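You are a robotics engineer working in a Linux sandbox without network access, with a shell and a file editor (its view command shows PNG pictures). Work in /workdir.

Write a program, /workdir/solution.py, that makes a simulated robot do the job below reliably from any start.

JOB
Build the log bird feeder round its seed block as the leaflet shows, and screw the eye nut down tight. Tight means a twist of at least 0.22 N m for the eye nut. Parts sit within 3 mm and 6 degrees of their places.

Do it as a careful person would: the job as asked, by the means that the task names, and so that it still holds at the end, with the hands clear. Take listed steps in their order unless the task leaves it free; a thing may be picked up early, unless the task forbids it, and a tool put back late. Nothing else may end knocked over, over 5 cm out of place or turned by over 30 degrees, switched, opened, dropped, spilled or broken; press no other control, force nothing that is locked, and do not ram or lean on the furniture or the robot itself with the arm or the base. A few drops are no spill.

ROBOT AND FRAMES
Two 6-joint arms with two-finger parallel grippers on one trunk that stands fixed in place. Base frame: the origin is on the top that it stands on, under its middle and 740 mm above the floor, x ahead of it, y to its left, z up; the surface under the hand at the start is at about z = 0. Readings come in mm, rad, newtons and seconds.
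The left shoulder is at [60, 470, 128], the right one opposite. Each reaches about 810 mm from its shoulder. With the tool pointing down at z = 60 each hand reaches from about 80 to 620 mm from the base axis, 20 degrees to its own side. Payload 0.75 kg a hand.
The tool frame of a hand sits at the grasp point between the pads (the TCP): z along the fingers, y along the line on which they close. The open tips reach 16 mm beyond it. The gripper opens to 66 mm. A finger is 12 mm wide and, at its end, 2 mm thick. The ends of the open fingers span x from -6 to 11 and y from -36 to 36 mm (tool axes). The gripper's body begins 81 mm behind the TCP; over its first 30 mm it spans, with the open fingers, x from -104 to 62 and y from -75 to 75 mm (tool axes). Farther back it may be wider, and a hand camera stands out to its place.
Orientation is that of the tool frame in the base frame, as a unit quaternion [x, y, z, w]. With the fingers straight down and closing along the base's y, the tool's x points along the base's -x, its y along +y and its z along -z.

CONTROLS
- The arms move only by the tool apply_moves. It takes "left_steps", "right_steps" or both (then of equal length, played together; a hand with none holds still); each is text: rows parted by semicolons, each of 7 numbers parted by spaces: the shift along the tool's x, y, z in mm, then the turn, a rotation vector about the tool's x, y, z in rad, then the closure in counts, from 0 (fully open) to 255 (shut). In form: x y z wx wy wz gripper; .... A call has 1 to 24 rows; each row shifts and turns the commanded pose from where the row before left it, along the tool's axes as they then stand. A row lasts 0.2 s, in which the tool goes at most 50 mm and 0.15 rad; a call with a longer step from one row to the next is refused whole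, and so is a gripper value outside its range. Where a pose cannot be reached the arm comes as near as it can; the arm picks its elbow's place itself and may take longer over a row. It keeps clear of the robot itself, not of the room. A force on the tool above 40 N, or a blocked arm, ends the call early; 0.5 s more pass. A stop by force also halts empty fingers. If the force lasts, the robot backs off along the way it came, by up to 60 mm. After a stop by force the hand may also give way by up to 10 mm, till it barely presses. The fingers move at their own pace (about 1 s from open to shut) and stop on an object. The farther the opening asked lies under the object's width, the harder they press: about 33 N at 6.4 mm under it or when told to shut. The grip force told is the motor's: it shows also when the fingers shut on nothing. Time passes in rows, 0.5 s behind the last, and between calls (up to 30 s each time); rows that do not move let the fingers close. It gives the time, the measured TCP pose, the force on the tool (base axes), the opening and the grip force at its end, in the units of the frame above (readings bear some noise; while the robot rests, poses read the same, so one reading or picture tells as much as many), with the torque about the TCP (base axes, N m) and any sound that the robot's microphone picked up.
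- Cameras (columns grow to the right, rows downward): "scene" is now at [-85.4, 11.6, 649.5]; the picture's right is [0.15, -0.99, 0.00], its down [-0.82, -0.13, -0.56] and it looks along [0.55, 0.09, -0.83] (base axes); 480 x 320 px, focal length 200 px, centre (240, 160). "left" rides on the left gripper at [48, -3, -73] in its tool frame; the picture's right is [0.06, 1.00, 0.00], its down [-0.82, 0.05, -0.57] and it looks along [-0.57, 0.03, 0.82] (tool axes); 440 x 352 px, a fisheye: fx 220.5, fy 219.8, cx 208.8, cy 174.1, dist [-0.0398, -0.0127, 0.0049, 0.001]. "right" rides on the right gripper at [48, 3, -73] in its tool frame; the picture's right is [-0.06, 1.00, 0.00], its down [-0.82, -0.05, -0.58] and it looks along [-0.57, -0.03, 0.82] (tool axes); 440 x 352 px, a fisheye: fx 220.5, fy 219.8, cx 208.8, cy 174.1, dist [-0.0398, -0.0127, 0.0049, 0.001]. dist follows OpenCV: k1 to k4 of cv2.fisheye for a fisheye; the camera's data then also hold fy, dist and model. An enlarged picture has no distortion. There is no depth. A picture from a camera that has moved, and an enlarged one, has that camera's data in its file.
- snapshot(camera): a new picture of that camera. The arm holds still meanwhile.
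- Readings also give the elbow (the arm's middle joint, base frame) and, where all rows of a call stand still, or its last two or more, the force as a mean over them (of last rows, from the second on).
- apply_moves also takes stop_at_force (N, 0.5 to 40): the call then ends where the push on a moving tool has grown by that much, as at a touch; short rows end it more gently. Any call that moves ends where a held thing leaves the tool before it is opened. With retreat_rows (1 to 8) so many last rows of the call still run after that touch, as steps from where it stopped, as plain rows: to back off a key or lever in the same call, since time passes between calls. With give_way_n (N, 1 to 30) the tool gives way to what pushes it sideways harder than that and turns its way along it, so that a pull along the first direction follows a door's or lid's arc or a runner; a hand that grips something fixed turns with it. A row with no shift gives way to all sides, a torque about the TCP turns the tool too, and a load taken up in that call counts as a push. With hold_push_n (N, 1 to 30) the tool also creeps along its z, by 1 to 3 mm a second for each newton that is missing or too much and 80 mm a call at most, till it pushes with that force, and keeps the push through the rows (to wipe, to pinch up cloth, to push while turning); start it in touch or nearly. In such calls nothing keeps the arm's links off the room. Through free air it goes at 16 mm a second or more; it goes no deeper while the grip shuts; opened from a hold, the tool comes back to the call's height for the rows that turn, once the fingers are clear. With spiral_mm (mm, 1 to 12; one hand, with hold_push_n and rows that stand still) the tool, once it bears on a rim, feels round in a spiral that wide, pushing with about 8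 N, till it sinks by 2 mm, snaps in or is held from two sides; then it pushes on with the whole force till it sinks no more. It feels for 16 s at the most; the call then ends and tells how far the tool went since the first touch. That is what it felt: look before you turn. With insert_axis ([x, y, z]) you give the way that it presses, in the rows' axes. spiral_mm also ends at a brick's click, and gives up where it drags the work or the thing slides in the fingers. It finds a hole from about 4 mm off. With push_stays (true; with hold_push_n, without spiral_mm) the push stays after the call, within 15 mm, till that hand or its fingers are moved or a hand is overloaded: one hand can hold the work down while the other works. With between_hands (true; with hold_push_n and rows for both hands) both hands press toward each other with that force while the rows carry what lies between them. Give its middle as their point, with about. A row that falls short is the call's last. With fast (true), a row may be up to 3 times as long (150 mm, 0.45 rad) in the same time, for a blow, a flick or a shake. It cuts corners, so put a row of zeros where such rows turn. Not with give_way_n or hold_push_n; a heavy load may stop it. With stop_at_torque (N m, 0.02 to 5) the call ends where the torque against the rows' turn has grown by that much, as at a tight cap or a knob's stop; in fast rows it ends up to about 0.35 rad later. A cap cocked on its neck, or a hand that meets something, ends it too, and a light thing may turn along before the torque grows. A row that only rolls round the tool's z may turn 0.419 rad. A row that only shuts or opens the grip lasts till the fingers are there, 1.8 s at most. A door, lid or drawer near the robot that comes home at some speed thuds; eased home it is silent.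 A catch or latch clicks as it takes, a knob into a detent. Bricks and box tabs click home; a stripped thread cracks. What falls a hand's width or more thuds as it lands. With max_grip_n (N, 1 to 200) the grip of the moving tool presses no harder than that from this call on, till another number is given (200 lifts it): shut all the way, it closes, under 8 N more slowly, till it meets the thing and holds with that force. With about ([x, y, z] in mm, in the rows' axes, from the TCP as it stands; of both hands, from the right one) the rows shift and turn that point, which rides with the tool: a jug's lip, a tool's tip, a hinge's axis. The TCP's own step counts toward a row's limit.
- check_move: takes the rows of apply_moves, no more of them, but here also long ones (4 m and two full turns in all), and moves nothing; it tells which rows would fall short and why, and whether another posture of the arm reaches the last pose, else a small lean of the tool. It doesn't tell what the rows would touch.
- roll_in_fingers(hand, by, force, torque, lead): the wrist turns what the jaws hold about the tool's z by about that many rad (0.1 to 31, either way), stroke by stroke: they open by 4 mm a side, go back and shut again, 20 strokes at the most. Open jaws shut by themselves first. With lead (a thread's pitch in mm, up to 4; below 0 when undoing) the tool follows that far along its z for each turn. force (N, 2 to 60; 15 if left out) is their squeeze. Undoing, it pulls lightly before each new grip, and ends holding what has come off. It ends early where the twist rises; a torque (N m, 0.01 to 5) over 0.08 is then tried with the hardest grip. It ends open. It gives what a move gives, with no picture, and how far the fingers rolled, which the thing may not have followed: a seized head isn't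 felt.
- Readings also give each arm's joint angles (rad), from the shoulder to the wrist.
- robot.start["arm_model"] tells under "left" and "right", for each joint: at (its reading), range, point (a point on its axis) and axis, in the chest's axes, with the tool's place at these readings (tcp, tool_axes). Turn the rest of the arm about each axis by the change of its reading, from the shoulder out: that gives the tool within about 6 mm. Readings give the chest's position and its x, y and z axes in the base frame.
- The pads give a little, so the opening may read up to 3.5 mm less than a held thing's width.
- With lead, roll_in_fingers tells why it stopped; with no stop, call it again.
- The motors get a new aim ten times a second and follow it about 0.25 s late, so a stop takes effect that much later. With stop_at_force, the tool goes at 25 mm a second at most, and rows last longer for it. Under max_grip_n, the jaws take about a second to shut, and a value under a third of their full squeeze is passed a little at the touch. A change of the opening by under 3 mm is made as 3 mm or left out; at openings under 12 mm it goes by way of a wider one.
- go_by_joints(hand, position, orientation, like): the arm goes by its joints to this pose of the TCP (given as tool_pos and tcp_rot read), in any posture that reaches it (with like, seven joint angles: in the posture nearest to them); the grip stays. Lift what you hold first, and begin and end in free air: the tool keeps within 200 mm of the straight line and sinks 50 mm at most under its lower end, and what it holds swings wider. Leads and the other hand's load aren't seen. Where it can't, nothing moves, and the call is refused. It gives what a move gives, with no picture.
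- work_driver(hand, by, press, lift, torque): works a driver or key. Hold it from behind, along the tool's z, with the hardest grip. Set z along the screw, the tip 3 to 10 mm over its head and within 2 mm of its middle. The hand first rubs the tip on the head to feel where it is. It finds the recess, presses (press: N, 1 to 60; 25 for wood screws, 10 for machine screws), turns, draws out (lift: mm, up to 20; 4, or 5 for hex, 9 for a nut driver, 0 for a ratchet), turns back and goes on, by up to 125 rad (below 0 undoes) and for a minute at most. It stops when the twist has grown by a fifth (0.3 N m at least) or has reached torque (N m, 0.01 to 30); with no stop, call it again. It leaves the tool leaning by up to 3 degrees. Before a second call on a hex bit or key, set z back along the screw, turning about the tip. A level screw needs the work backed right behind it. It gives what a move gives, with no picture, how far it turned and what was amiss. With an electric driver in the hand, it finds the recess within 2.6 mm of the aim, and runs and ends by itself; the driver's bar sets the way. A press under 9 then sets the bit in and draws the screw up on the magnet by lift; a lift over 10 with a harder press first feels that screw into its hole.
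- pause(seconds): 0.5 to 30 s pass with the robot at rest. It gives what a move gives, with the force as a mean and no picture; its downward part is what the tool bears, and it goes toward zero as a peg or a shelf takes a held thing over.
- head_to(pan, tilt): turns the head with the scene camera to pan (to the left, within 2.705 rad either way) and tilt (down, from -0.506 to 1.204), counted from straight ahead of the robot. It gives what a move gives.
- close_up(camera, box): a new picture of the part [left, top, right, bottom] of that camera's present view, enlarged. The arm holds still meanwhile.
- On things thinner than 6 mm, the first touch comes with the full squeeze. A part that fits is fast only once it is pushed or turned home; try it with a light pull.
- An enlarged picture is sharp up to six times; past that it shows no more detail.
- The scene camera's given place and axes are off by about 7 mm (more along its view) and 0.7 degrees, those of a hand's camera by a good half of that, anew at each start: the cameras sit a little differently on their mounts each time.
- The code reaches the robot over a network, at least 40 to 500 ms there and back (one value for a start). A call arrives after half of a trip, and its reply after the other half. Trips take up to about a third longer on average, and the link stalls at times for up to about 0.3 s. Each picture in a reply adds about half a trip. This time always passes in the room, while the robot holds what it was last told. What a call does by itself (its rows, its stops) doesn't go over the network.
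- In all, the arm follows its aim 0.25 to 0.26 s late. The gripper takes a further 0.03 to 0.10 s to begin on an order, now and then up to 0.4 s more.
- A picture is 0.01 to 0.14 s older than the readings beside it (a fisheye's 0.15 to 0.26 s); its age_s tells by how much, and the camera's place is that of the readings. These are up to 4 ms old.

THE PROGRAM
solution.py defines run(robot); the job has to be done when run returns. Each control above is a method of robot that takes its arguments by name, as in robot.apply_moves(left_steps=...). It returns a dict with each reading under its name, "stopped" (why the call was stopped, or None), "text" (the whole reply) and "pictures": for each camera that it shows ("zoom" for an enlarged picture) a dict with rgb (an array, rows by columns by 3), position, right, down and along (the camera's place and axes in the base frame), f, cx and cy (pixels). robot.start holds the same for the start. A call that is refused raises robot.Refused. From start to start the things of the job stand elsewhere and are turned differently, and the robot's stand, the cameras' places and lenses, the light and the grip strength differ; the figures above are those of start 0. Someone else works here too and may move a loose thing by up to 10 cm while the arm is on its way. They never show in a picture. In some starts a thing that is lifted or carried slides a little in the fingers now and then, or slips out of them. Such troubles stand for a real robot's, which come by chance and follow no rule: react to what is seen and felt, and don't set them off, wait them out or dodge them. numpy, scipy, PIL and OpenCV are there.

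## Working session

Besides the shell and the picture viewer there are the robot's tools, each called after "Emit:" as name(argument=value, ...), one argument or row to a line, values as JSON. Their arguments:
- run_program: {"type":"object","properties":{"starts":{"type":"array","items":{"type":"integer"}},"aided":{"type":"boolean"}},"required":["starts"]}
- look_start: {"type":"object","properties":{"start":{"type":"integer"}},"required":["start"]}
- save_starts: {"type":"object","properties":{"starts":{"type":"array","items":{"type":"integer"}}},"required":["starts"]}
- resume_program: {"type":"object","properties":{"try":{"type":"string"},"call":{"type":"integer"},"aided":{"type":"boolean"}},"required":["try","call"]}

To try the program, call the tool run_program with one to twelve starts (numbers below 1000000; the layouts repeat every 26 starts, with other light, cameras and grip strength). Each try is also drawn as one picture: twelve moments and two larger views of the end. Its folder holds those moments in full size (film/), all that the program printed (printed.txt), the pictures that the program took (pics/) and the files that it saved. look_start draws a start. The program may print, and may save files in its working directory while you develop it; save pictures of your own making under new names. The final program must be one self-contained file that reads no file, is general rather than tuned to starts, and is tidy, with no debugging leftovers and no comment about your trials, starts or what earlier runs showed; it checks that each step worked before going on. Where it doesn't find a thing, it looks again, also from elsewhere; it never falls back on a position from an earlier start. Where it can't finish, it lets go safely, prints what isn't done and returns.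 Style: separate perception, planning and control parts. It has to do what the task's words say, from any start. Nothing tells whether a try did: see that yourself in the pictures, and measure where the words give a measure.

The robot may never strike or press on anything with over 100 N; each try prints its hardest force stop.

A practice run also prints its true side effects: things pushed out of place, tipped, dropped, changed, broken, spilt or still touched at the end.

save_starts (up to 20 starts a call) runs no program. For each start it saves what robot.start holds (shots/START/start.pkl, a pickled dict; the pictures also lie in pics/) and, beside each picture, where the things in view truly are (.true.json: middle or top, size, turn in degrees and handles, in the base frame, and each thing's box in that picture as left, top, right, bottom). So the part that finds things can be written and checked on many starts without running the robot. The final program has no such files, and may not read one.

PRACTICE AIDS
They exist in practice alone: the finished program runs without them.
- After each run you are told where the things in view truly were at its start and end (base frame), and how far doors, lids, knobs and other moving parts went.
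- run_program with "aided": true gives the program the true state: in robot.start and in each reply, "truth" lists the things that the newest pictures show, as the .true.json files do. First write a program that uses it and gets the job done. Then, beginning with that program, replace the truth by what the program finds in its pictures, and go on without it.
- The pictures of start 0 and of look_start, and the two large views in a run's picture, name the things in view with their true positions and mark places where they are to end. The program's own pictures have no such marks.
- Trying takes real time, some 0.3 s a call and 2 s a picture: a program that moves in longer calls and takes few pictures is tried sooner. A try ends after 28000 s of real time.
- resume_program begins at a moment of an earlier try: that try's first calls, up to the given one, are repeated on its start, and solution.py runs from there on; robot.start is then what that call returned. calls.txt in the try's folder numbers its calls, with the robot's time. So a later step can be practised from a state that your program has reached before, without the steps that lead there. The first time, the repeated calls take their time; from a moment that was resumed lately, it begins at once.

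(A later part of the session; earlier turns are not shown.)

```bash
cd /workdir && cat src/i_looks.py; sed -n 236,485p src/g_planning.py; cat /tmp/ed.py
```

```text
# ======================================================================================
# Perception: looking through the robot's cameras
# ======================================================================================

# The share of a part's outline that shows, how far off its seat it is (1: just too far), and its pose on the floor.
Finding = collections.namedtuple('Finding', 'share askew local')


class Eyes:
    """Takes pictures, and brings the world and the hands into line with them."""

    BARS = (0.72, 0.66, 0.6, 0.52)

    def __init__(self, rig, world):
        self.rig, self.world = rig, world
        self.head = self.wide = None

    def _picture(self, camera, box=None):
        if box is None:
            return self.rig.call('snapshot', camera=camera)['pictures'][camera]
        return self.rig.call('close_up', camera=camera, box=[int(edge) for edge in box])['pictures']['zoom']

    def _close_view(self, name, whole, centre, radius):
        """An enlarged view of a ball of space, from the camera that took the whole view."""
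        middle = whole.project(centre)
        half = max(radius * whole.focal[0] / np.linalg.norm(centre - whole.position), 27)
        half = np.minimum(np.array([1.5 if name == 'scene' else 1, 1]) * int(min(half, 130)), whole.size // 2)
        middle = np.clip(middle, half, whole.size - half).round()
        return View(self._picture(name, [*(middle - half), *(middle + half)]), whole.parent)

    def _panorama(self):
        """Six enlarged pictures of the table, joined into one view."""
        tile = np.array([3, 2]) * min(int(self.wide.focal[0] / 5), 53)
        top = self.wide.project(np.array([760.0, 0, 70]))[1]
        corner = np.clip([self.wide.size[0] / 2 - 1.5 * tile[0], top], 0, self.wide.size - tile * (3, 2)).astype(int)
        rows = [[self._picture('scene', [*(corner + tile * (i, j)), *(corner + tile * (i + 1, j + 1))])
                 for i in range(3)] for j in range(2)]
        joined = np.vstack([np.hstack([picture['rgb'] for picture in row]) for row in rows])
        return View(dict(rows[0][0], rgb=joined), self.head)

    def _robot_in(self, view):
        """The bodies of the robot that may show in a view."""
        own = [arm.palm for arm in self.rig.arms if view.rides_on(arm.hand)]
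        return [body for body in self.rig.bodies() if body not in own]

    def blockers(self, view):
        """All that may hide something from a view."""
        return [self.world.table, *self.world.parts, *self._robot_in(view)]

    def calibrate_hand(self, arm):
        """Find where the hand's camera sits, from the fingertips at several openings.

        The first, rough fit is to pictures in which all that is dark has one shade, so that only the fingers' outline shows.
        """
        arm.camera.balance(self._picture(arm.side))
        rough, fine = [], []
        for opening in (25.0, 45.0, FULL_OPENING):
            arm.spread(opening)
            picture = self._picture(arm.side, (100, 80, 320, 300))
            dark = np.all(cv2.blur(picture['rgb'], (3, 3)) * arm.camera.gains < 85, axis=2, keepdims=True)
            rough.append((View(dict(picture, rgb=np.where(dark, 45 / arm.camera.gains, picture['rgb'])), arm.camera), arm.tips, arm.roots))
            fine.append((View(picture, arm.camera), arm.tips, arm.roots))
        given, options = arm.camera.local, []
        for x, y in ((0, 0), (5, 0), (-5, 0), (0, 5), (0, -5)):
            arm.camera.local = given
            fit = Fit(rough, {arm.camera: information(4.0, 0.4)})
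            arm.camera.local = shift(x, y) @ given
            share = fit.run((24, 16, 12, 8, 5, 3)).support(*(body for _, tips, _ in rough for body in tips))[0]
            options.append((share, arm.camera.local))
            if share > 0.7:
                break
        arm.camera.local, fit.sights = max(options, key=lambda option: option[0])[1], fine
        fit.run((2, 1, 1))

    def first_survey(self):
        """Find all things from the head; turn it and start anew while one of the fixtures is missing."""
        for pan, tilt in ((0.0, 0.9), (0.1, 0.82), (-0.1, 0.96)):
            self.rig.call('head_to', pan=pan, tilt=tilt)
            self._survey_anew()
            if not any(self.world.lacks(kind) for kind in FIXTURES):
                return
        if self.world.lacks(FLOOR):
            raise Trouble('the feeder floor is not in sight')

    def _survey_anew(self):
        """Set up the head camera by the things that stand on the table, and find the parts."""
        world, picture = self.world, self._picture('scene')
        self.head = Camera(given_pose(picture))
        self.head.balance(picture)
        self.wide = View(picture, self.head)
        view = self._panorama()
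        world.table, world.parts = find_table(self.wide), []
        if not world.discover(view, (RACK, FLOOR), self.rig.bodies(), (0.7, 0.6, 0.5)):
            return
        ahead = self.head.pose[:3, 2]
        along = shift(*(ahead * np.mean([part.position[2] for part in world.parts]) / -ahead[2]))
        for body in (self.head, *world.parts):
            body.pose = along @ body.pose
        self._settle(view, world.parts, [], information(12.0, 0.7))
        world.table = find_table(self.wide)
        world.room = surroundings(world.table)
        for leaflet in world.discover(self.wide, (LEAFLET,), self.rig.bodies(), (0.75, 0.6, 0.4)):
            lower(leaflet, self.head.position, [])
        world.discover(view, KINDS[1:], self.rig.bodies(), self.BARS)
        for tray in world.of(PARTS_TRAY):
            if sum(carry(inverse(tray.pose), gable.position)[1] for gable in world.of(GABLE) if gable.pose[2, 2] > 0.9) > 0:
                tray.pose = tray.pose @ turn(Z, 180)
        self._settle(view, world.of(*KINDS[1:]), world.of(FLOOR, RACK, PARTS_TRAY), information(5.0, 0.5))
        for part in world.of(LOG, GABLE, ROOF):
            part.sure = part.pose[2, 2] > 0.9 and (part.kind is ROOF or abs(part.position[2] - RAIL_TOP - NOTCH_FLAT) < 1.2)

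    def _settle(self, view, parts, grounds, head_belief=None):
        """Put these parts down on the grounds, and fit them (and perhaps the head camera) to a view."""
        for part in sorted(parts, key=lambda part: part.kind not in FIXTURES):
            lower(part, view.position, grounds)
        free = {part: rest_belief(part.kind) for part in parts}
        if head_belief is not None:
            free[self.head] = head_belief
        return Fit([(view, parts, self.blockers(view))], free).run((4.0, 2.0, 1.5))

    def _discover(self, view, kinds, bars):
        """Add and return the lacking parts of these kinds that a view shows, and still shows once they are put down."""
        world = self.world
        grounds = [part for part in world.parts if part.sure and part.kind is not LEAFLET]
        found = world.discover(view, kinds, self._robot_in(view), bars)
        fit = found and self._settle(view, found, grounds)
        false = [part for part in found if weighed(fit.support(part)) < part.kind.bar - 0.1 or not on_table(world.table, part)]
        world.parts = [part for part in world.parts if part not in false]
        return [part for part in found if part not in false]

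    def survey(self):
        """From the head: follow the feeder if it has moved, forget what has gone and find what is lacking."""
        world, view = self.world, self._panorama()
        parts, feeder = world.loose(), world.feeder()
        free = {part: rest_belief(part.kind, 0.05, 3.0, 3.0) for part in (*parts, world.floor)}
        free[self.head] = information(2.5, 0.2)
        fit = Fit([(view, [*parts, *feeder, *world.of(RACK, PARTS_TRAY)], self.blockers(view))], free).run((4.0, 2.0, 1.5))
        gone = [part for part in parts if fit.support(part)[0] < part.kind.bar and fit.support(part)[1] > 0.8 * part.kind.size]
        share = fit.support(*feeder)[0]
        fit.undo([part for part in parts if apart(part.local, fit.belief[part])[0] < 5])
        for part in gone:
            world.forget(part)
        if share < 0.55:
            self._follow_feeder(view, share)
        self._discover(view, [kind for kind in KINDS if kind not in FIXTURES], self.BARS)
        world.stale = False

    def _follow_feeder(self, view, share):
        """Seek the feeder round its last place; take the new place if more of its outline shows there."""
        feeder, blockers = self.world.feeder(), self.blockers(view)
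        floor, before = feeder[0], feeder[0].pose
        floor.pose = best_slide(view, feeder, blockers, before, 112.0, 90.0)[0]
        fit = Fit([(view, feeder, blockers)], {floor: rest_belief(FLOOR)}).run((6.0, 3.0, 1.5))
        if fit.support(*feeder)[0] < share + 0.05:
            floor.pose = before

    def explore(self, arm, kind, place):
        """From the hand: find parts of a kind round a place, anew unless one is clearly as it was thought to be."""
        for part in self.world.loose(kind):
            if not part.sure and np.linalg.norm(part.middle - place) < 30:
                if kind is NUT:
                    self.world.forget(part)
                elif self._confirm(arm, part, 0.68):
                    return
        self.look(arm)
        for part in self._discover(View(self._picture(arm.side), arm.camera), [kind], self.BARS[-1:] * 2):
            if np.linalg.norm(part.middle - place) < 50 + kind.size / 4:
                self._confirm(arm, part, kind.bar + 0.05)

    def _confirm(self, arm, part, bar):
        """Look closely at a part. It becomes sure if such a share of its outline shows, and is forgotten if not."""
        part.sure = self.look(arm, part, close=(part.middle, 0.6 * part.kind.size + 15), variants=part.mix_ups) > bar
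        if not part.sure:
            self.world.forget(part)
        return part.sure

    def judge(self, arm, part):
        """Look at a part of the feeder, which becomes sure if it clearly sits right; return what was found."""
        seat, kind = part.local, part.kind
        variants = [turn(Z, angle) for angle in range(20, 180, 20)] if kind is NUT else ()
        share = self.look(arm, part, close=(part.middle, 45.0) if kind in (COLLAR, NUT) else None, variants=variants)
        found, askew = part.local, 0.0
        if kind is not NUT:
            error, part.local = offset(found, seat), seat
            askew = max(np.linalg.norm(error[:2]) / 2.7, abs(error[2]) / (2.5 + kind.drop), np.linalg.norm(error[3:]) / (5 * DEG))
        part.sure = share > 0.45 and askew < 0.85
        return Finding(share, askew, found)

    def _sight(self, view):
        """The parts that lie in a view, with all that may hide them."""
        parts = [part for part in self.world.parts if part.kind is not LEAFLET
                 and view.shows(view.project(carry(part.pose, part.kind.dots))).any()]
        return view, parts, self.blockers(view)

    def _belief(self, part):
        """How firmly a part that is being worked on is taken to be where it was."""
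        if part.parent is None:
            return rest_belief(part.kind, slip=4.0, swing=4.0, tilt=3.0 if part.pose[2, 2] > 0.98 else 6.0)
        if part.parent is not self.world.floor:
            return information((1.5, 0.5, 1.5), (1.5, 3.0, 1.5), part.parent.pose)
        return information((0.3, 0.3, 1.0), (0.2, 0.2, 10.0)) if part.kind is NUT else information(2.0, 3.0)

    def look(self, arm, target=None, close=None, helper=None, head=None, variants=()):
        """Fit the hand, what it holds, the feeder and the target to new pictures; tell what share of it, or of all, shows.

        close and head are balls (centre, radius) to enlarge in the hand's and the head's camera; helper
        is the other arm, whose camera then looks too; variants are other turns that the target may have.
        With the floor as the target, the roof and the collar are fitted anew in their play round the rod.
        """
        world, arms = self.world, [arm, helper] if helper else [arm]
        wholes = [View(self._picture(each.side), each.camera) for each in arms]
        closes = [self._close_view(each.side, whole, *close) for each, whole in zip(arms, wholes) if close]
        sights = [self._sight(view) for view in wholes + closes]
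        from_head = [self._sight(self._close_view('scene', self.wide, *head))] if head else []
        seen = list(dict.fromkeys(part for _, parts, _ in sights + from_head for part in parts))
        worked = [part for part in seen if part is target or any(part is each.held for each in self.rig.arms)]
        others = [part for part in world.loose() if part in seen and part is not target]
        free = {each.hand: np.linalg.inv(each.drift.doubt(each.joints)) for each in arms}
        free.update({part: information(2.0, 2.0) for part in others})
        free[world.floor] = information((2.0, 2.0, 0.1), (0.1, 0.1, 0.7))
        laid = [part for part in world.feeder() if part in seen and part is not target and part.kind in (SEED_BLOCK, LOG, GABLE)]
        free.update({part: information((0.8, 0.8, 0.2), (0.2, 0.2, 0.8)) for part in laid})
        free.update({part: self._belief(part) for part in worked})
        if target is world.floor:
            free.update({part: information(1.5, 2.0) for part in world.feeder() if part.kind in (ROOF, COLLAR)})
        if head:
            free[self.head] = information(2.5, 0.2)
        for each, whole in zip(arms, wholes):
            self._swing_hand(each, whole, seen)
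        fit = Fit(sights + from_head, free).run((8.0, 4.0, 2.0, 1.2))
        supports, (share, length) = {part: fit.support(part) for part in seen}, fit.support(*seen)
        fit.undo(others + laid + [self.head] * bool(head))
        if share < 0.38 and length > 200:
            fit.undo(free)
            arm.drift.misses += 1
            raise Trouble(f'the {arm.side} camera does not show things where they should be')
        for each in arms:
            each.drift.learn(each.joints, each.hand.pose, fit.covariance_of(each.hand))
        for part in others:
            if part.sure and supports[part][0] < 0.25 and supports[part][1] > 200:
                part.sure, world.stale = False, True
        for part in worked:
            if part.kind in (LOG, GABLE) and part.parent:
                supports[part] = self._find_notches(sights, part, part.parent.pose @ fit.belief[part])
            if part.kind not in FIXTURES:
                supports[part] = self._reconsider(sights, part, supports[part], variants if part is target else ())
            if part.kind is LOG:
                mend_roll(sights, part, 0.05 if close else 0.2)
        if arm.held in seen and supports[arm.held][0] < arm.held.kind.bar / 1.5 and supports[arm.held][1] > 200:
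            raise Trouble(f'the {arm.held.kind.name} has shifted in the fingers')
        return weighed(supports.get(target, (0.0, 0.0)), 250.0 if close else 100.0) if target else share

    def _swing_hand(self, arm, view, seen):
        """Where the hand's lean is in much doubt, find it roughly by the colours."""
< truncated lines 255-284 >
...f.random = np.random.default_rng(retry)
        self.costs = kind.costs + self.random.uniform(0, min(retry, 4), len(kind.costs))
        self.seatings = {arm: self.seating(arm, kind.tools, kind.widths) for arm in arms}
        self.hardness = min((cost + kind.costs).min() for cost, _ in self.seatings.values())

    def seating(self, arm, tools, widths):
        """For each grasp, the cost of seating the part with it, and the part's pose there."""
        kind, seat = self.kind, self.seat
        rise = 25.0 if kind.mouth is None else entry_height(kind, seat) + 15
        motions = [shift(z=height) for height in np.linspace(rise, kind.drop, int(rise / 45) + 2)]
        turns = [seat @ turn(Z, -FIRST_TURN * share) @ inverse(seat) for share in (0.5, 1, 1.4, 1.8) if kind is NUT]
        return best_turns(arm.link, seat @ kind.seated, motions + turns[:2], tools, np.add(widths, 7), self.space, turns[2:])

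    def held_seating(self, arm):
        """The cost of seating what an arm holds, and the part's pose there."""
        costs, places = self.seating(arm, inverse(arm.held.local)[None], [arm.width])
        return costs[0], places[0]

    def _takings(self, arm, part, grasps):
        kind = self.kind
        cost, places = best_turns(arm.link, part.pose @ kind.alike, [shift(z=25), np.eye(4)],
                                  kind.tools[grasps], kind.widths[grasps] + 12, self.space)
        return cost + self.costs[grasps], inverse(part.pose) @ places

    def taking(self, parts):
        """The grip on one of these parts that leads to the seat most easily, or None."""
        kind, options = self.kind, []
        for arm in self.arms:
            later = self.seatings[arm][0]
            grasps = among_best(later + self.costs, 250)
            for part in parts if len(grasps) else ():
                cost, turns = self._takings(arm, part, grasps)
                k = np.argmin(cost + later[grasps])
                options.append(Grip(cost[k] + later[grasps[k]], arm, part, turns[k] @ kind.tools[grasps[k]], kind.widths[grasps[k]]))
        for arm in self.arms:
            if min((grip.cost for grip in options), default=np.inf) > self.HAND_OVER + self.hardness + 1.5:
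                options += self._taking_to_hand_over(arm, parts)
        return cheapest(options)

    def lifting(self, parts):
        """The easiest grip on one of these parts, wherever it may lead; or None."""
        kind, options = self.kind, []
        grasps = among_best(self.costs, 600)
        for arm, part in itertools.product(self.arms, parts):
            cost, turns = self._takings(arm, part, grasps)
            k = np.argmin(cost)
            options.append(Grip(cost[k], arm, part, turns[k] @ kind.tools[grasps[k]], kind.widths[grasps[k]]))
        return cheapest(options)

    def _taking_to_hand_over(self, giver, parts):
        kind = self.kind
        grasps = among_best(self.costs, 300)
        part, cost, turns = min(((part, *self._takings(giver, part, grasps)) for part in parts), key=lambda row: row[1].min())
        few = among_best(cost, 100)
        meeting = self.meeting(giver, kind.tools[grasps[few]], kind.widths[grasps[few]], cost[few]) if len(few) else None
        if meeting is None:
            return []
        k = few[meeting[0]]
        return [Grip(meeting[2].cost, giver, part, turns[k] @ kind.tools[grasps[k]], kind.widths[grasps[k]])]

    def meeting(self, giver, tools, widths, costs):
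        """How one of the giver's grips is best handed on: its index, the part's pose and the taker's grip."""
        kind, taker = self.kind, self.arms[giver is self.arms[0]]
        later = np.tile(self.seatings[taker][0] + self.costs, len(kind.alike))
        few = among_best(later, 320)
        if not len(few):
            return None
        others, other_widths = (kind.alike[:, None] @ kind.tools).reshape(-1, 4, 4)[few], kind.widths[few % len(kind.tools)]
        places = self._meeting_places()
        mine, theirs = self._holding_costs(giver, places, tools), self._holding_costs(taker, places, others)
        total = np.array([(column[:, None] + theirs).min(axis=0) for column in mine.T])
        total += costs[:, None] + later[few] + self._hand_gaps(tools, widths.max() + 8, others, other_widths + 10)
        for i, j in zip(*np.unravel_index(np.argsort(total, axis=None)[:600:12], total.shape)):
            for place in places[np.argsort(mine[:, i] + theirs[:, j])[:8]] if np.isfinite(total[i, j]) else ():
                if self._can_meet(giver, place @ tools[i], widths[i] + 8, taker, place @ others[j], other_widths[j] + 10):
                    return i, place, Grip(total[i, j] + self.HAND_OVER, taker, None, others[j], other_widths[j])
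        return None

    def _meeting_places(self):
        """Random poses for the part in free air between the arms."""
        places = np.tile(np.eye(4), (6000, 1, 1))
        places[:, :3, :3] = Rotation.from_quat(self.random.normal(size=(len(places), 4))).as_matrix()
        places[:, :3, 3] = self.random.uniform((330, -170, 130), (500, 170, 380), (len(places), 3))
        return places[self.space.distance(carry(places, self.kind.dots[::3])).min(axis=1) > 45][:2000]

    def _holding_costs(self, arm, places, tools):
        """The cost of each grasp (columns) in each place (rows); low places are better than high ones."""
        at = places[:, None] @ tools
        palm = self.space.distance(carry(at, [(0, 0, -150)]))[..., 0]
        return strain(arm.link, at)[1] + np.where(palm > 50, places[:, None, 2, 3] / 500, np.inf) + blindness(at) / 5

    @staticmethod
    def _hand_gaps(tools, opening, others, other_openings):
        """For each pair of grasps, a cost for the nearness of the two grippers."""
        bench = shift(440, 0, 330)
        space = Space(gripper_bodies(Body(bench), opening))
        dots = carry(others, GRIPPER.dots(other_openings)[:, ::3])
        return np.array([crowding((space.distance(carry(bench @ inverse(tool), dots)) - GRIPPER.margins[::3]).min(axis=1) / 1.5 - 2)
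                         for tool in tools])

    def _can_meet(self, *hands):
        """Whether each of two hands can come to its pose, and leave it, while the other is at its own."""
        for (arm, tool, opening), (other, *there) in itertools.permutations((hands[:3], hands[3:])):
            space = Space(self.obstacles + other.bodies_at(*there))
            stations = np.array([[tool @ shift(z=-back)] for back in (0, 20, BACK_OFF)])
            if stance_costs(arm.link, stations, opening, space)[0] > 8:
                return False
        return True


def tool_at(position, lean=0.0, toward=0.0):
    """A tool pose that points down, leaning by so many degrees toward a heading."""
    return shift(*position) @ turn(Z, toward) @ turn(Y, 180 - lean)


def near(kind):
    """The distance from which a hand's camera sees such a part well."""
    return 110.0 + 0.4 * kind.size


def plan_view(arms, place, distance, space, blockers, random, slant=30.0, across=(0, 0, 0)):
    """An arm, and a pose of its hand from which the camera sees a place past the fingers; or None.

    The line of sight is to be about so many degrees off the vertical, and perhaps across a direction.
    """
    turns = np.array([tool_at((0, 0, 0), lean, toward) @ turn(Z, flip)
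                      for lean in range(0, 76, 15) for toward in range(0, 360, 20) for flip in (0, 180)])
    options = []
    for arm, farther in itertools.product(arms, (1.0, 1.3, 1.7)):
        camera, tools = arm.camera.local, turns.copy()
        gaze = unit(camera[:3, 2] - 0.3 * camera[:3, 1]) * distance * farther
        tools[:, :3, 3] = place - turns[:, :3, :3] @ (camera[:3, 3] + gaze)
        back = turns[:, :3, :3] @ -gaze
        postures, cost = strain(arm.link, tools)
        cost += ((np.arccos(unit(back)[:, 2]) / DEG - slant) / 20) ** 2 + 6 * (farther - 1) + random.uniform(0, 1, len(cost))
        cost += 8 * (first_hit(blockers, place, back)[0] < 1) + 4 * (unit(back) @ across) ** 2
        cost += crowding(clearance(arm.link, postures, FULL_OPENING, space) / 3.5 - 6)
        options.append((cost.min(), arm, tools[np.argmin(cost)]))
    cost, arm, tool = min(options, key=lambda option: option[0])
    return (arm, tool) if np.isfinite(cost) else None


def search_places(world, kind):
    """Places from which to search the whole table, those first that are near where such a part was."""
    start = world.last_seen.get(kind, (world.loose(kind) or world.of(PARTS_TRAY) or [world.floor])[0].position)
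    places = [np.array([x, y, 20.0]) for x in (400, 600) for y in range(-500, 501, 200)]
    return [np.array([*start[:2], 20.0])] + sorted(places, key=lambda place: np.linalg.norm(place - start))


def elbow_room(part):
    """The room round a part that a hand may need to take it."""
    return Body(pose(part.middle * (1, 1, 0)), Shape([Solid(extrude(circle(130, 12), 2, 0, 25), ANY)], step=100.0))


def hanging_poses(arm):
    """Poses of what an arm holds, with the fingers pointing down and all just clear of the ground."""
    tools = np.array([tool_at((0, 0, 0), lean) @ turn(Z, flip) for lean in (0, 20, 40) for flip in (0, 180)])
    lowest = carry(tools, np.vstack([arm.load(), GRIPPER.dots(arm.width)]))[..., 2].min(axis=1)
    return np.array([shift(z=4 - low) @ tool @ arm.held.local for tool, low in zip(tools, lowest)])


def resting_places(arm, rests, table, obstacles, random):
    """Poses in which an arm can lay what it holds in one of these ways on a level top with room round it, the easiest first."""
    kind, space, count = arm.held.kind, Space(obstacles), 4000
    places = random.choice(rests, count)
    places[:, :3] = about(2, random.uniform(0, 2 * np.pi, count)) @ places[:, :3]
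    places[:, :2, 3] += random.uniform((340, -560), (660, 560), (count, 2))
    feet = carry(places, block(kind.shape.low - 8, kind.shape.high + 8)) * (1, 1, 0)
    reach = first_hit([table, *obstacles], 1e5 * Z, feet.reshape(-1, 3) - 1e5 * Z)[0].reshape(count, -1)
    ground = np.where(np.isfinite(reach), np.maximum(1 - reach, 0) * 1e5, 1e3)
    places[:, 2, 3] += ground[:, 0]
    places = places[(np.ptp(ground, axis=1) < 1) & (ground[:, 0] < 15)]
    places = places[space.distance(carry(places, kind.dots[::2]) + 16 * Z).min(axis=1) > 14]
    tools = shift(z=kind.drop) @ places @ inverse(arm.held.local)
    stations = np.array([shift(z=25) @ tools, tools, tools @ shift(z=-BACK_OFF)])
    cost = stance_costs(arm.link, stations, min(arm.width + 10, FULL_OPENING), space)
    cost += np.linalg.norm(places[:, :3, 3] - arm.held.position, axis=1) / 150
    return places[among_best(cost, 8)]


def rail_spots(world):
    """Poses on the rails of the tray and of the rack, with x along the rail."""
    on_tray = [shift(TRAY_RAIL_X + side * NOTCH_AT, TRAY_RAIL_Y + along, RAIL_TOP) @ turn(Z, 90)
               for side in (-1, 1) for along in (-20, 0, 20)]
    on_rack = [shift(along, row + side * NOTCH_AT, RAIL_TOP)
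               for row in (-RACK_ROW, RACK_ROW) for side in (-1, 1) for along in (-70, 0, 70)]
    spots = [part.pose @ spot @ half for part in world.of(PARTS_TRAY, RACK)
             for spot in (on_rack if part.kind is RACK else on_tray) for half in spins(2)]
    return np.array(spots)


def plan_perch(arms, collar, spots, space):
    """The pinch that takes the collar to one of these spots, and its pose there; or None."""
    tools, options = collar_pinches(), []
    openings, motions = np.full(len(tools), 38.0), [shift(z=20), np.eye(4)]
    for arm in arms:
        cost, places = best_turns(arm.link, collar.pose @ COLLAR.alike, motions, tools, openings, space)
        for spot in spots:
            total = cost + best_turns(arm.link, spot[None], motions, tools, openings, space)[0] + apart(spot, collar.pose)[0] / 100
            k = np.argmin(total)
            spin = inverse(collar.pose) @ places[k]
            options.append((Grip(total[k], arm, collar, spin @ tools[k], 27.0), spot @ inverse(spin)))
    return min((option for option in options if np.isfinite(option[0].cost)), key=lambda option: option[0].cost, default=None)


def turning_costs(link, arcs, opening, space):
    """The cost of each pose on some arcs (steps x arcs x 4 x 4). The joints are to move evenly, and the arm to stay bent."""
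    at = arcs.reshape(-1, 4, 4)
    cost = stance_costs(link, np.array([at, at @ shift(z=-BACK_OFF)]), opening, space).reshape(len(arcs), -1)
    postures, stretch = link.postures(arcs)
    rate = np.abs(np.diff(postures, axis=0, prepend=postures[:1])).max(axis=2)
    cost += blindness(arcs) / 4 + np.maximum(stretch - 578, 0) ** 2 / 70 + np.maximum(rate / 0.15 - 1, 0) ** 2
    return np.where(rate < 0.7, cost, np.inf)


def clockwise(start, axis, angles):
    """A pose turned clockwise by each of these angles, about the z of another pose."""
    return np.array([axis @ turn(Z, -angle) @ inverse(axis) @ start for angle in angles])


def free_turn(link, start, axis, least, most, space):
    """By how many degrees, between two bounds, a hand that holds the nut can turn it from where it is."""
    angles = np.arange(0, most + 1, 3)
    costs = turning_costs(link, clockwise(start, axis, angles)[:, None], 22.0, space)[:, 0]
    return angles[np.logical_and.accumulate((angles <= least) | np.isfinite(costs))][-1]


def plan_stroke(arms, nut, space):
    """A grip on the faces of the nut's ring, and the degrees by which to turn it clockwise; or None.

    It begins the easiest chain of strokes for the next half turn. The fingers may close a little ahead of the ring.
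    """
    tools = np.array([half @ grasp((0, 0, RING_Z), pitch, flip, 12)
                      for half in spins(2) for pitch in range(45, 76, 5) for flip in (0, 180)])
    angles = np.arange(0, 301, 6)
    arcs = np.array([nut.pose @ turn(Z, -angle) for angle in angles])[:, None] @ tools
    costs = np.hstack([turning_costs(arm.link, arcs, 22.0, space) for arm in arms])
    onward = 20.0 * (angles < 180) - angles / 30
    for now in np.flatnonzero(angles < 180)[::-1]:
        strokes = np.full((4, *costs.shape), np.inf)
        for ahead, stroke in enumerate(strokes):
            stroke[now + ahead + 2:] = np.maximum.accumulate(costs[now + ahead:])[2:] + ahead ** 2 + 3
        strokes += onward[:, None]
        onward[now] = min(onward[now], strokes.min())
    first, last, k = np.unravel_index(np.argmin(strokes), strokes.shape)
    grip = Grip(strokes.min(), arms[k // len(tools)], nut, turn(Z, -angles[first]) @ tools[k % len(tools)], 7.0)
    return cheapest([grip]) and (grip, angles[last] - angles[first])

def sub(f,a,b,n=1):
    p='/workdir/src/'+f if not f.startswith('/') else f;s=open(p).read();assert s.count(a)>=1,(f,a);assert n!=1 or s.count(a)==1,(f,a,s.count(a));open(p,'w').write(s.replace(a,b))
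def cut(f,a,b,new):
    p='/workdir/src/'+f if not f.startswith('/') else f;s=open(p).read();i=s.index(a);j=s.index(b,i);open(p,'w').write(s[:i]+new+s[j:])
```

```bash
cd /workdir && cp -r src src_047b && sed -n 250,281p src/i_looks.py && sed -n 30,40p src/b_tkinds.py && sed -n 76,114p src/b_tkinds.py && sed -n 36,45p src/f_kinematics.py
```

```text
            raise Trouble(f'the {arm.held.kind.name} has shifted in the fingers')
        return weighed(supports.get(target, (0.0, 0.0)), 250.0 if close else 100.0) if target else share

    def _swing_hand(self, arm, view, seen):
        """Where the hand's lean is in much doubt, find it roughly by the colours."""
        doubt = np.sqrt(np.diag(arm.drift.doubt(arm.joints))[3:].sum()) / DEG
        resting = [part for part in seen if not part.rides_on(arm.hand)]
        if doubt > 1.5 and resting:
            wrist = carry(arm.hand.pose, -150 * Z)
            swing_into_place([view], arm.hand, wrist, resting, self.blockers(view), min(2.5 * doubt, 7.0))

    def _find_notches(self, sights, part, before):
        """A log's outline hardly shows where it is lengthwise: try it at several places along its former one."""
        starts = [before @ shift(x=along) for along in (0, -3, 3, -6, 6)]
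        return best_fit(sights, part, [*starts, part.pose], self._belief(part), (2.0, 1.2))

    def _reconsider(self, sights, part, support, variants):
        """Try a fitted part also where it may have slid or been pushed to, and in other turns; return its support."""
        starts = [part.pose] + [part.pose @ variant for variant in variants]
        held = part.parent not in (None, self.world.floor)
        frame = part.parent.pose @ turn(X, 90) if held else pose(part.middle)
        if part.kind is NUT and held and support[0] < 0.68:
            slips = [shift(x, y) @ turn(Z, angle) for x, y, angle in itertools.product((0, -4, 4), (0, -4, 4), (0, -12, 12))]
            return best_fit(sights, part, frame @ slips @ inverse(frame) @ part.pose, self._belief(part), (12.0, 6.0, 3.0, 1.2))
        if part.kind is not NUT and (part.parent is not self.world.floor or part.kind.mouth is None):
            view, _, blockers = sights[0]
            reach, degrees = (15.0, 12.0) if support[0] > 0.5 else (24.0, 48.0)
            elsewhere, gain = best_slide(view, [part], blockers, frame, reach, degrees)
            starts += [elsewhere] if gain > 0.05 else []
        return best_fit(sights, part, starts, self._belief(part)) if len(starts) > 1 else support


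    """

    def __init__(self, name, shape, count=1, rests=(), wobble=0.05, alike=(np.eye(4),), seated=None,
                 grasps=(), squeeze=20.0, mouth=None, drop=0.0, looks=None, mix_ups=(), bar=0.45):
        self.name, self.shape, self.count, self.wobble, self.squeeze = name, shape, count, wobble, squeeze
        self.mouth, self.drop, self.looks, self.mix_ups, self.bar = mouth, drop, looks or shape, mix_ups, bar
        self.rests = np.array([shift(z=-carry(rest, shape.corners)[:, 2].min()) @ rest for rest in rests] or [np.eye(4)])
        self.alike = np.array(alike)
        self.lyings = (self.rests[:, None] @ self.alike).reshape(-1, 4, 4)
        self.seated = self.alike if seated is None else np.array(seated)
        self.tools, self.widths, self.costs = (np.array([row[k] for row in grasps]) for k in range(3))


def collar_grasps():
    """By the rim, with the fingertips reaching past it."""
    from_above = [(shift(x=-2.5) @ grasp((0, 0, 5 * np.sin(pitch * DEG) - 3.5), pitch, flip, 0), 27.0, ((pitch - 30) / 20) ** 2)
                  for pitch in range(20, 56, 5) for flip in (0, 180)]
    from_below = [(grasp((0, 0, 2), pitch, flip, 2), 27.0, 3.0) for pitch in (150, 165, 180) for flip in (0, 180)]
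    return from_above + from_below


def collar_pinches():
    """By the cone, where the collar stands on a flat top."""
    return np.array([shift(x=-4) @ grasp((0, 0, 5 * np.sin(pitch * DEG) + 3), pitch, flip, 0)
                     for pitch in range(10, 41, 5) for flip in (0, 180)])


def nut_grasps():
    by_boss = [(grasp((0, 0, 4.5), pitch, flip, depth, yaw=yaw), 18.0, 0.5 + (6 - depth) / 3 + (max(pitch - 85, 0) / 25) ** 2)
               for yaw in (-90, 90) for pitch in range(70, 131, 6) for flip in (0, 180) for depth in (3, 6)]
    by_ring = [(grasp((0, 0, RING_Z), pitch, flip, depth), 7.0, ((pitch - 35) / 30) ** 2 + (10 - depth) / 8)
               for pitch in range(20, 71, 5) for flip in (0, 180) for depth in (0, 10)]
    return by_boss + by_ring


UPRIGHT = np.eye(4)
FLOOR = Kind('floor', floor_shape(), alike=spins(2))
RACK = Kind('log rack', rack_shape(), alike=spins(2), looks=rack_shape(loaded=True))
PARTS_TRAY = Kind('tray', tray_shape())
LEAFLET = Kind('leaflet', leaflet_shape())
SEED_BLOCK = Kind('seed block', seed_shape(), 1, [UPRIGHT, turn(X, 90)], 4.0, either_way_up(spins(36)),
                  grasps=seed_grasps(), squeeze=12.0, mouth=-SEED_HALF)
LOG = Kind('log', log_shape(), 10, [UPRIGHT], 3.0, either_way_up(spins(2)), grasps=log_grasps())
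GABLE = Kind('gable', gable_shape(), 2, [UPRIGHT, turn(X, 96)], 5.0, spins(2), grasps=gable_grasps())
ROOF = Kind('roof', roof_shape(), 1, [UPRIGHT], 5.0, spins(2), grasps=roof_grasps(), squeeze=30.0, mouth=-RIDGE_H)
COLLAR = Kind('collar', collar_shape(), 1, [UPRIGHT, turn(X, 180), turn(X, 108.4)], 4.0, spins(36), grasps=collar_grasps(),
              squeeze=15.0, mouth=0.0, drop=8.0, mix_ups=[shift(z=COLLAR_H) @ turn(X, 180)])
NUT = Kind('eye nut', nut_shape(), 1, [UPRIGHT, turn(X, 100)], 10.0, spins(2), seated=spins(60), grasps=nut_grasps(),
           squeeze=30.0, mouth=0.0, bar=0.25)
KINDS = (LEAFLET, RACK, FLOOR, GABLE, ROOF, PARTS_TRAY, SEED_BLOCK, LOG, COLLAR, NUT)
        hand = fore @ about(1, q[..., 4]) @ about(2, q[..., 5])
        elbow = self.shoulder + upper @ self.UPPER
        wrist = elbow + fore[..., 2] * self.FOREARM
        tool = np.zeros((*q.shape[:-1], 4, 4))
        tool[..., :3, :3], tool[..., :3, 3], tool[..., 3, 3] = hand, wrist + hand[..., 2] * self.HAND, 1
        axes = np.stack([waist[..., 2], waist[..., 1], waist[..., 1], fore[..., 2], fore[..., 1], hand[..., 2]], axis=-2)
        return elbow, wrist, tool, axes * self.signs[:, None]

    def tool(self, joints):
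        return self.frames(joints)[2]
```

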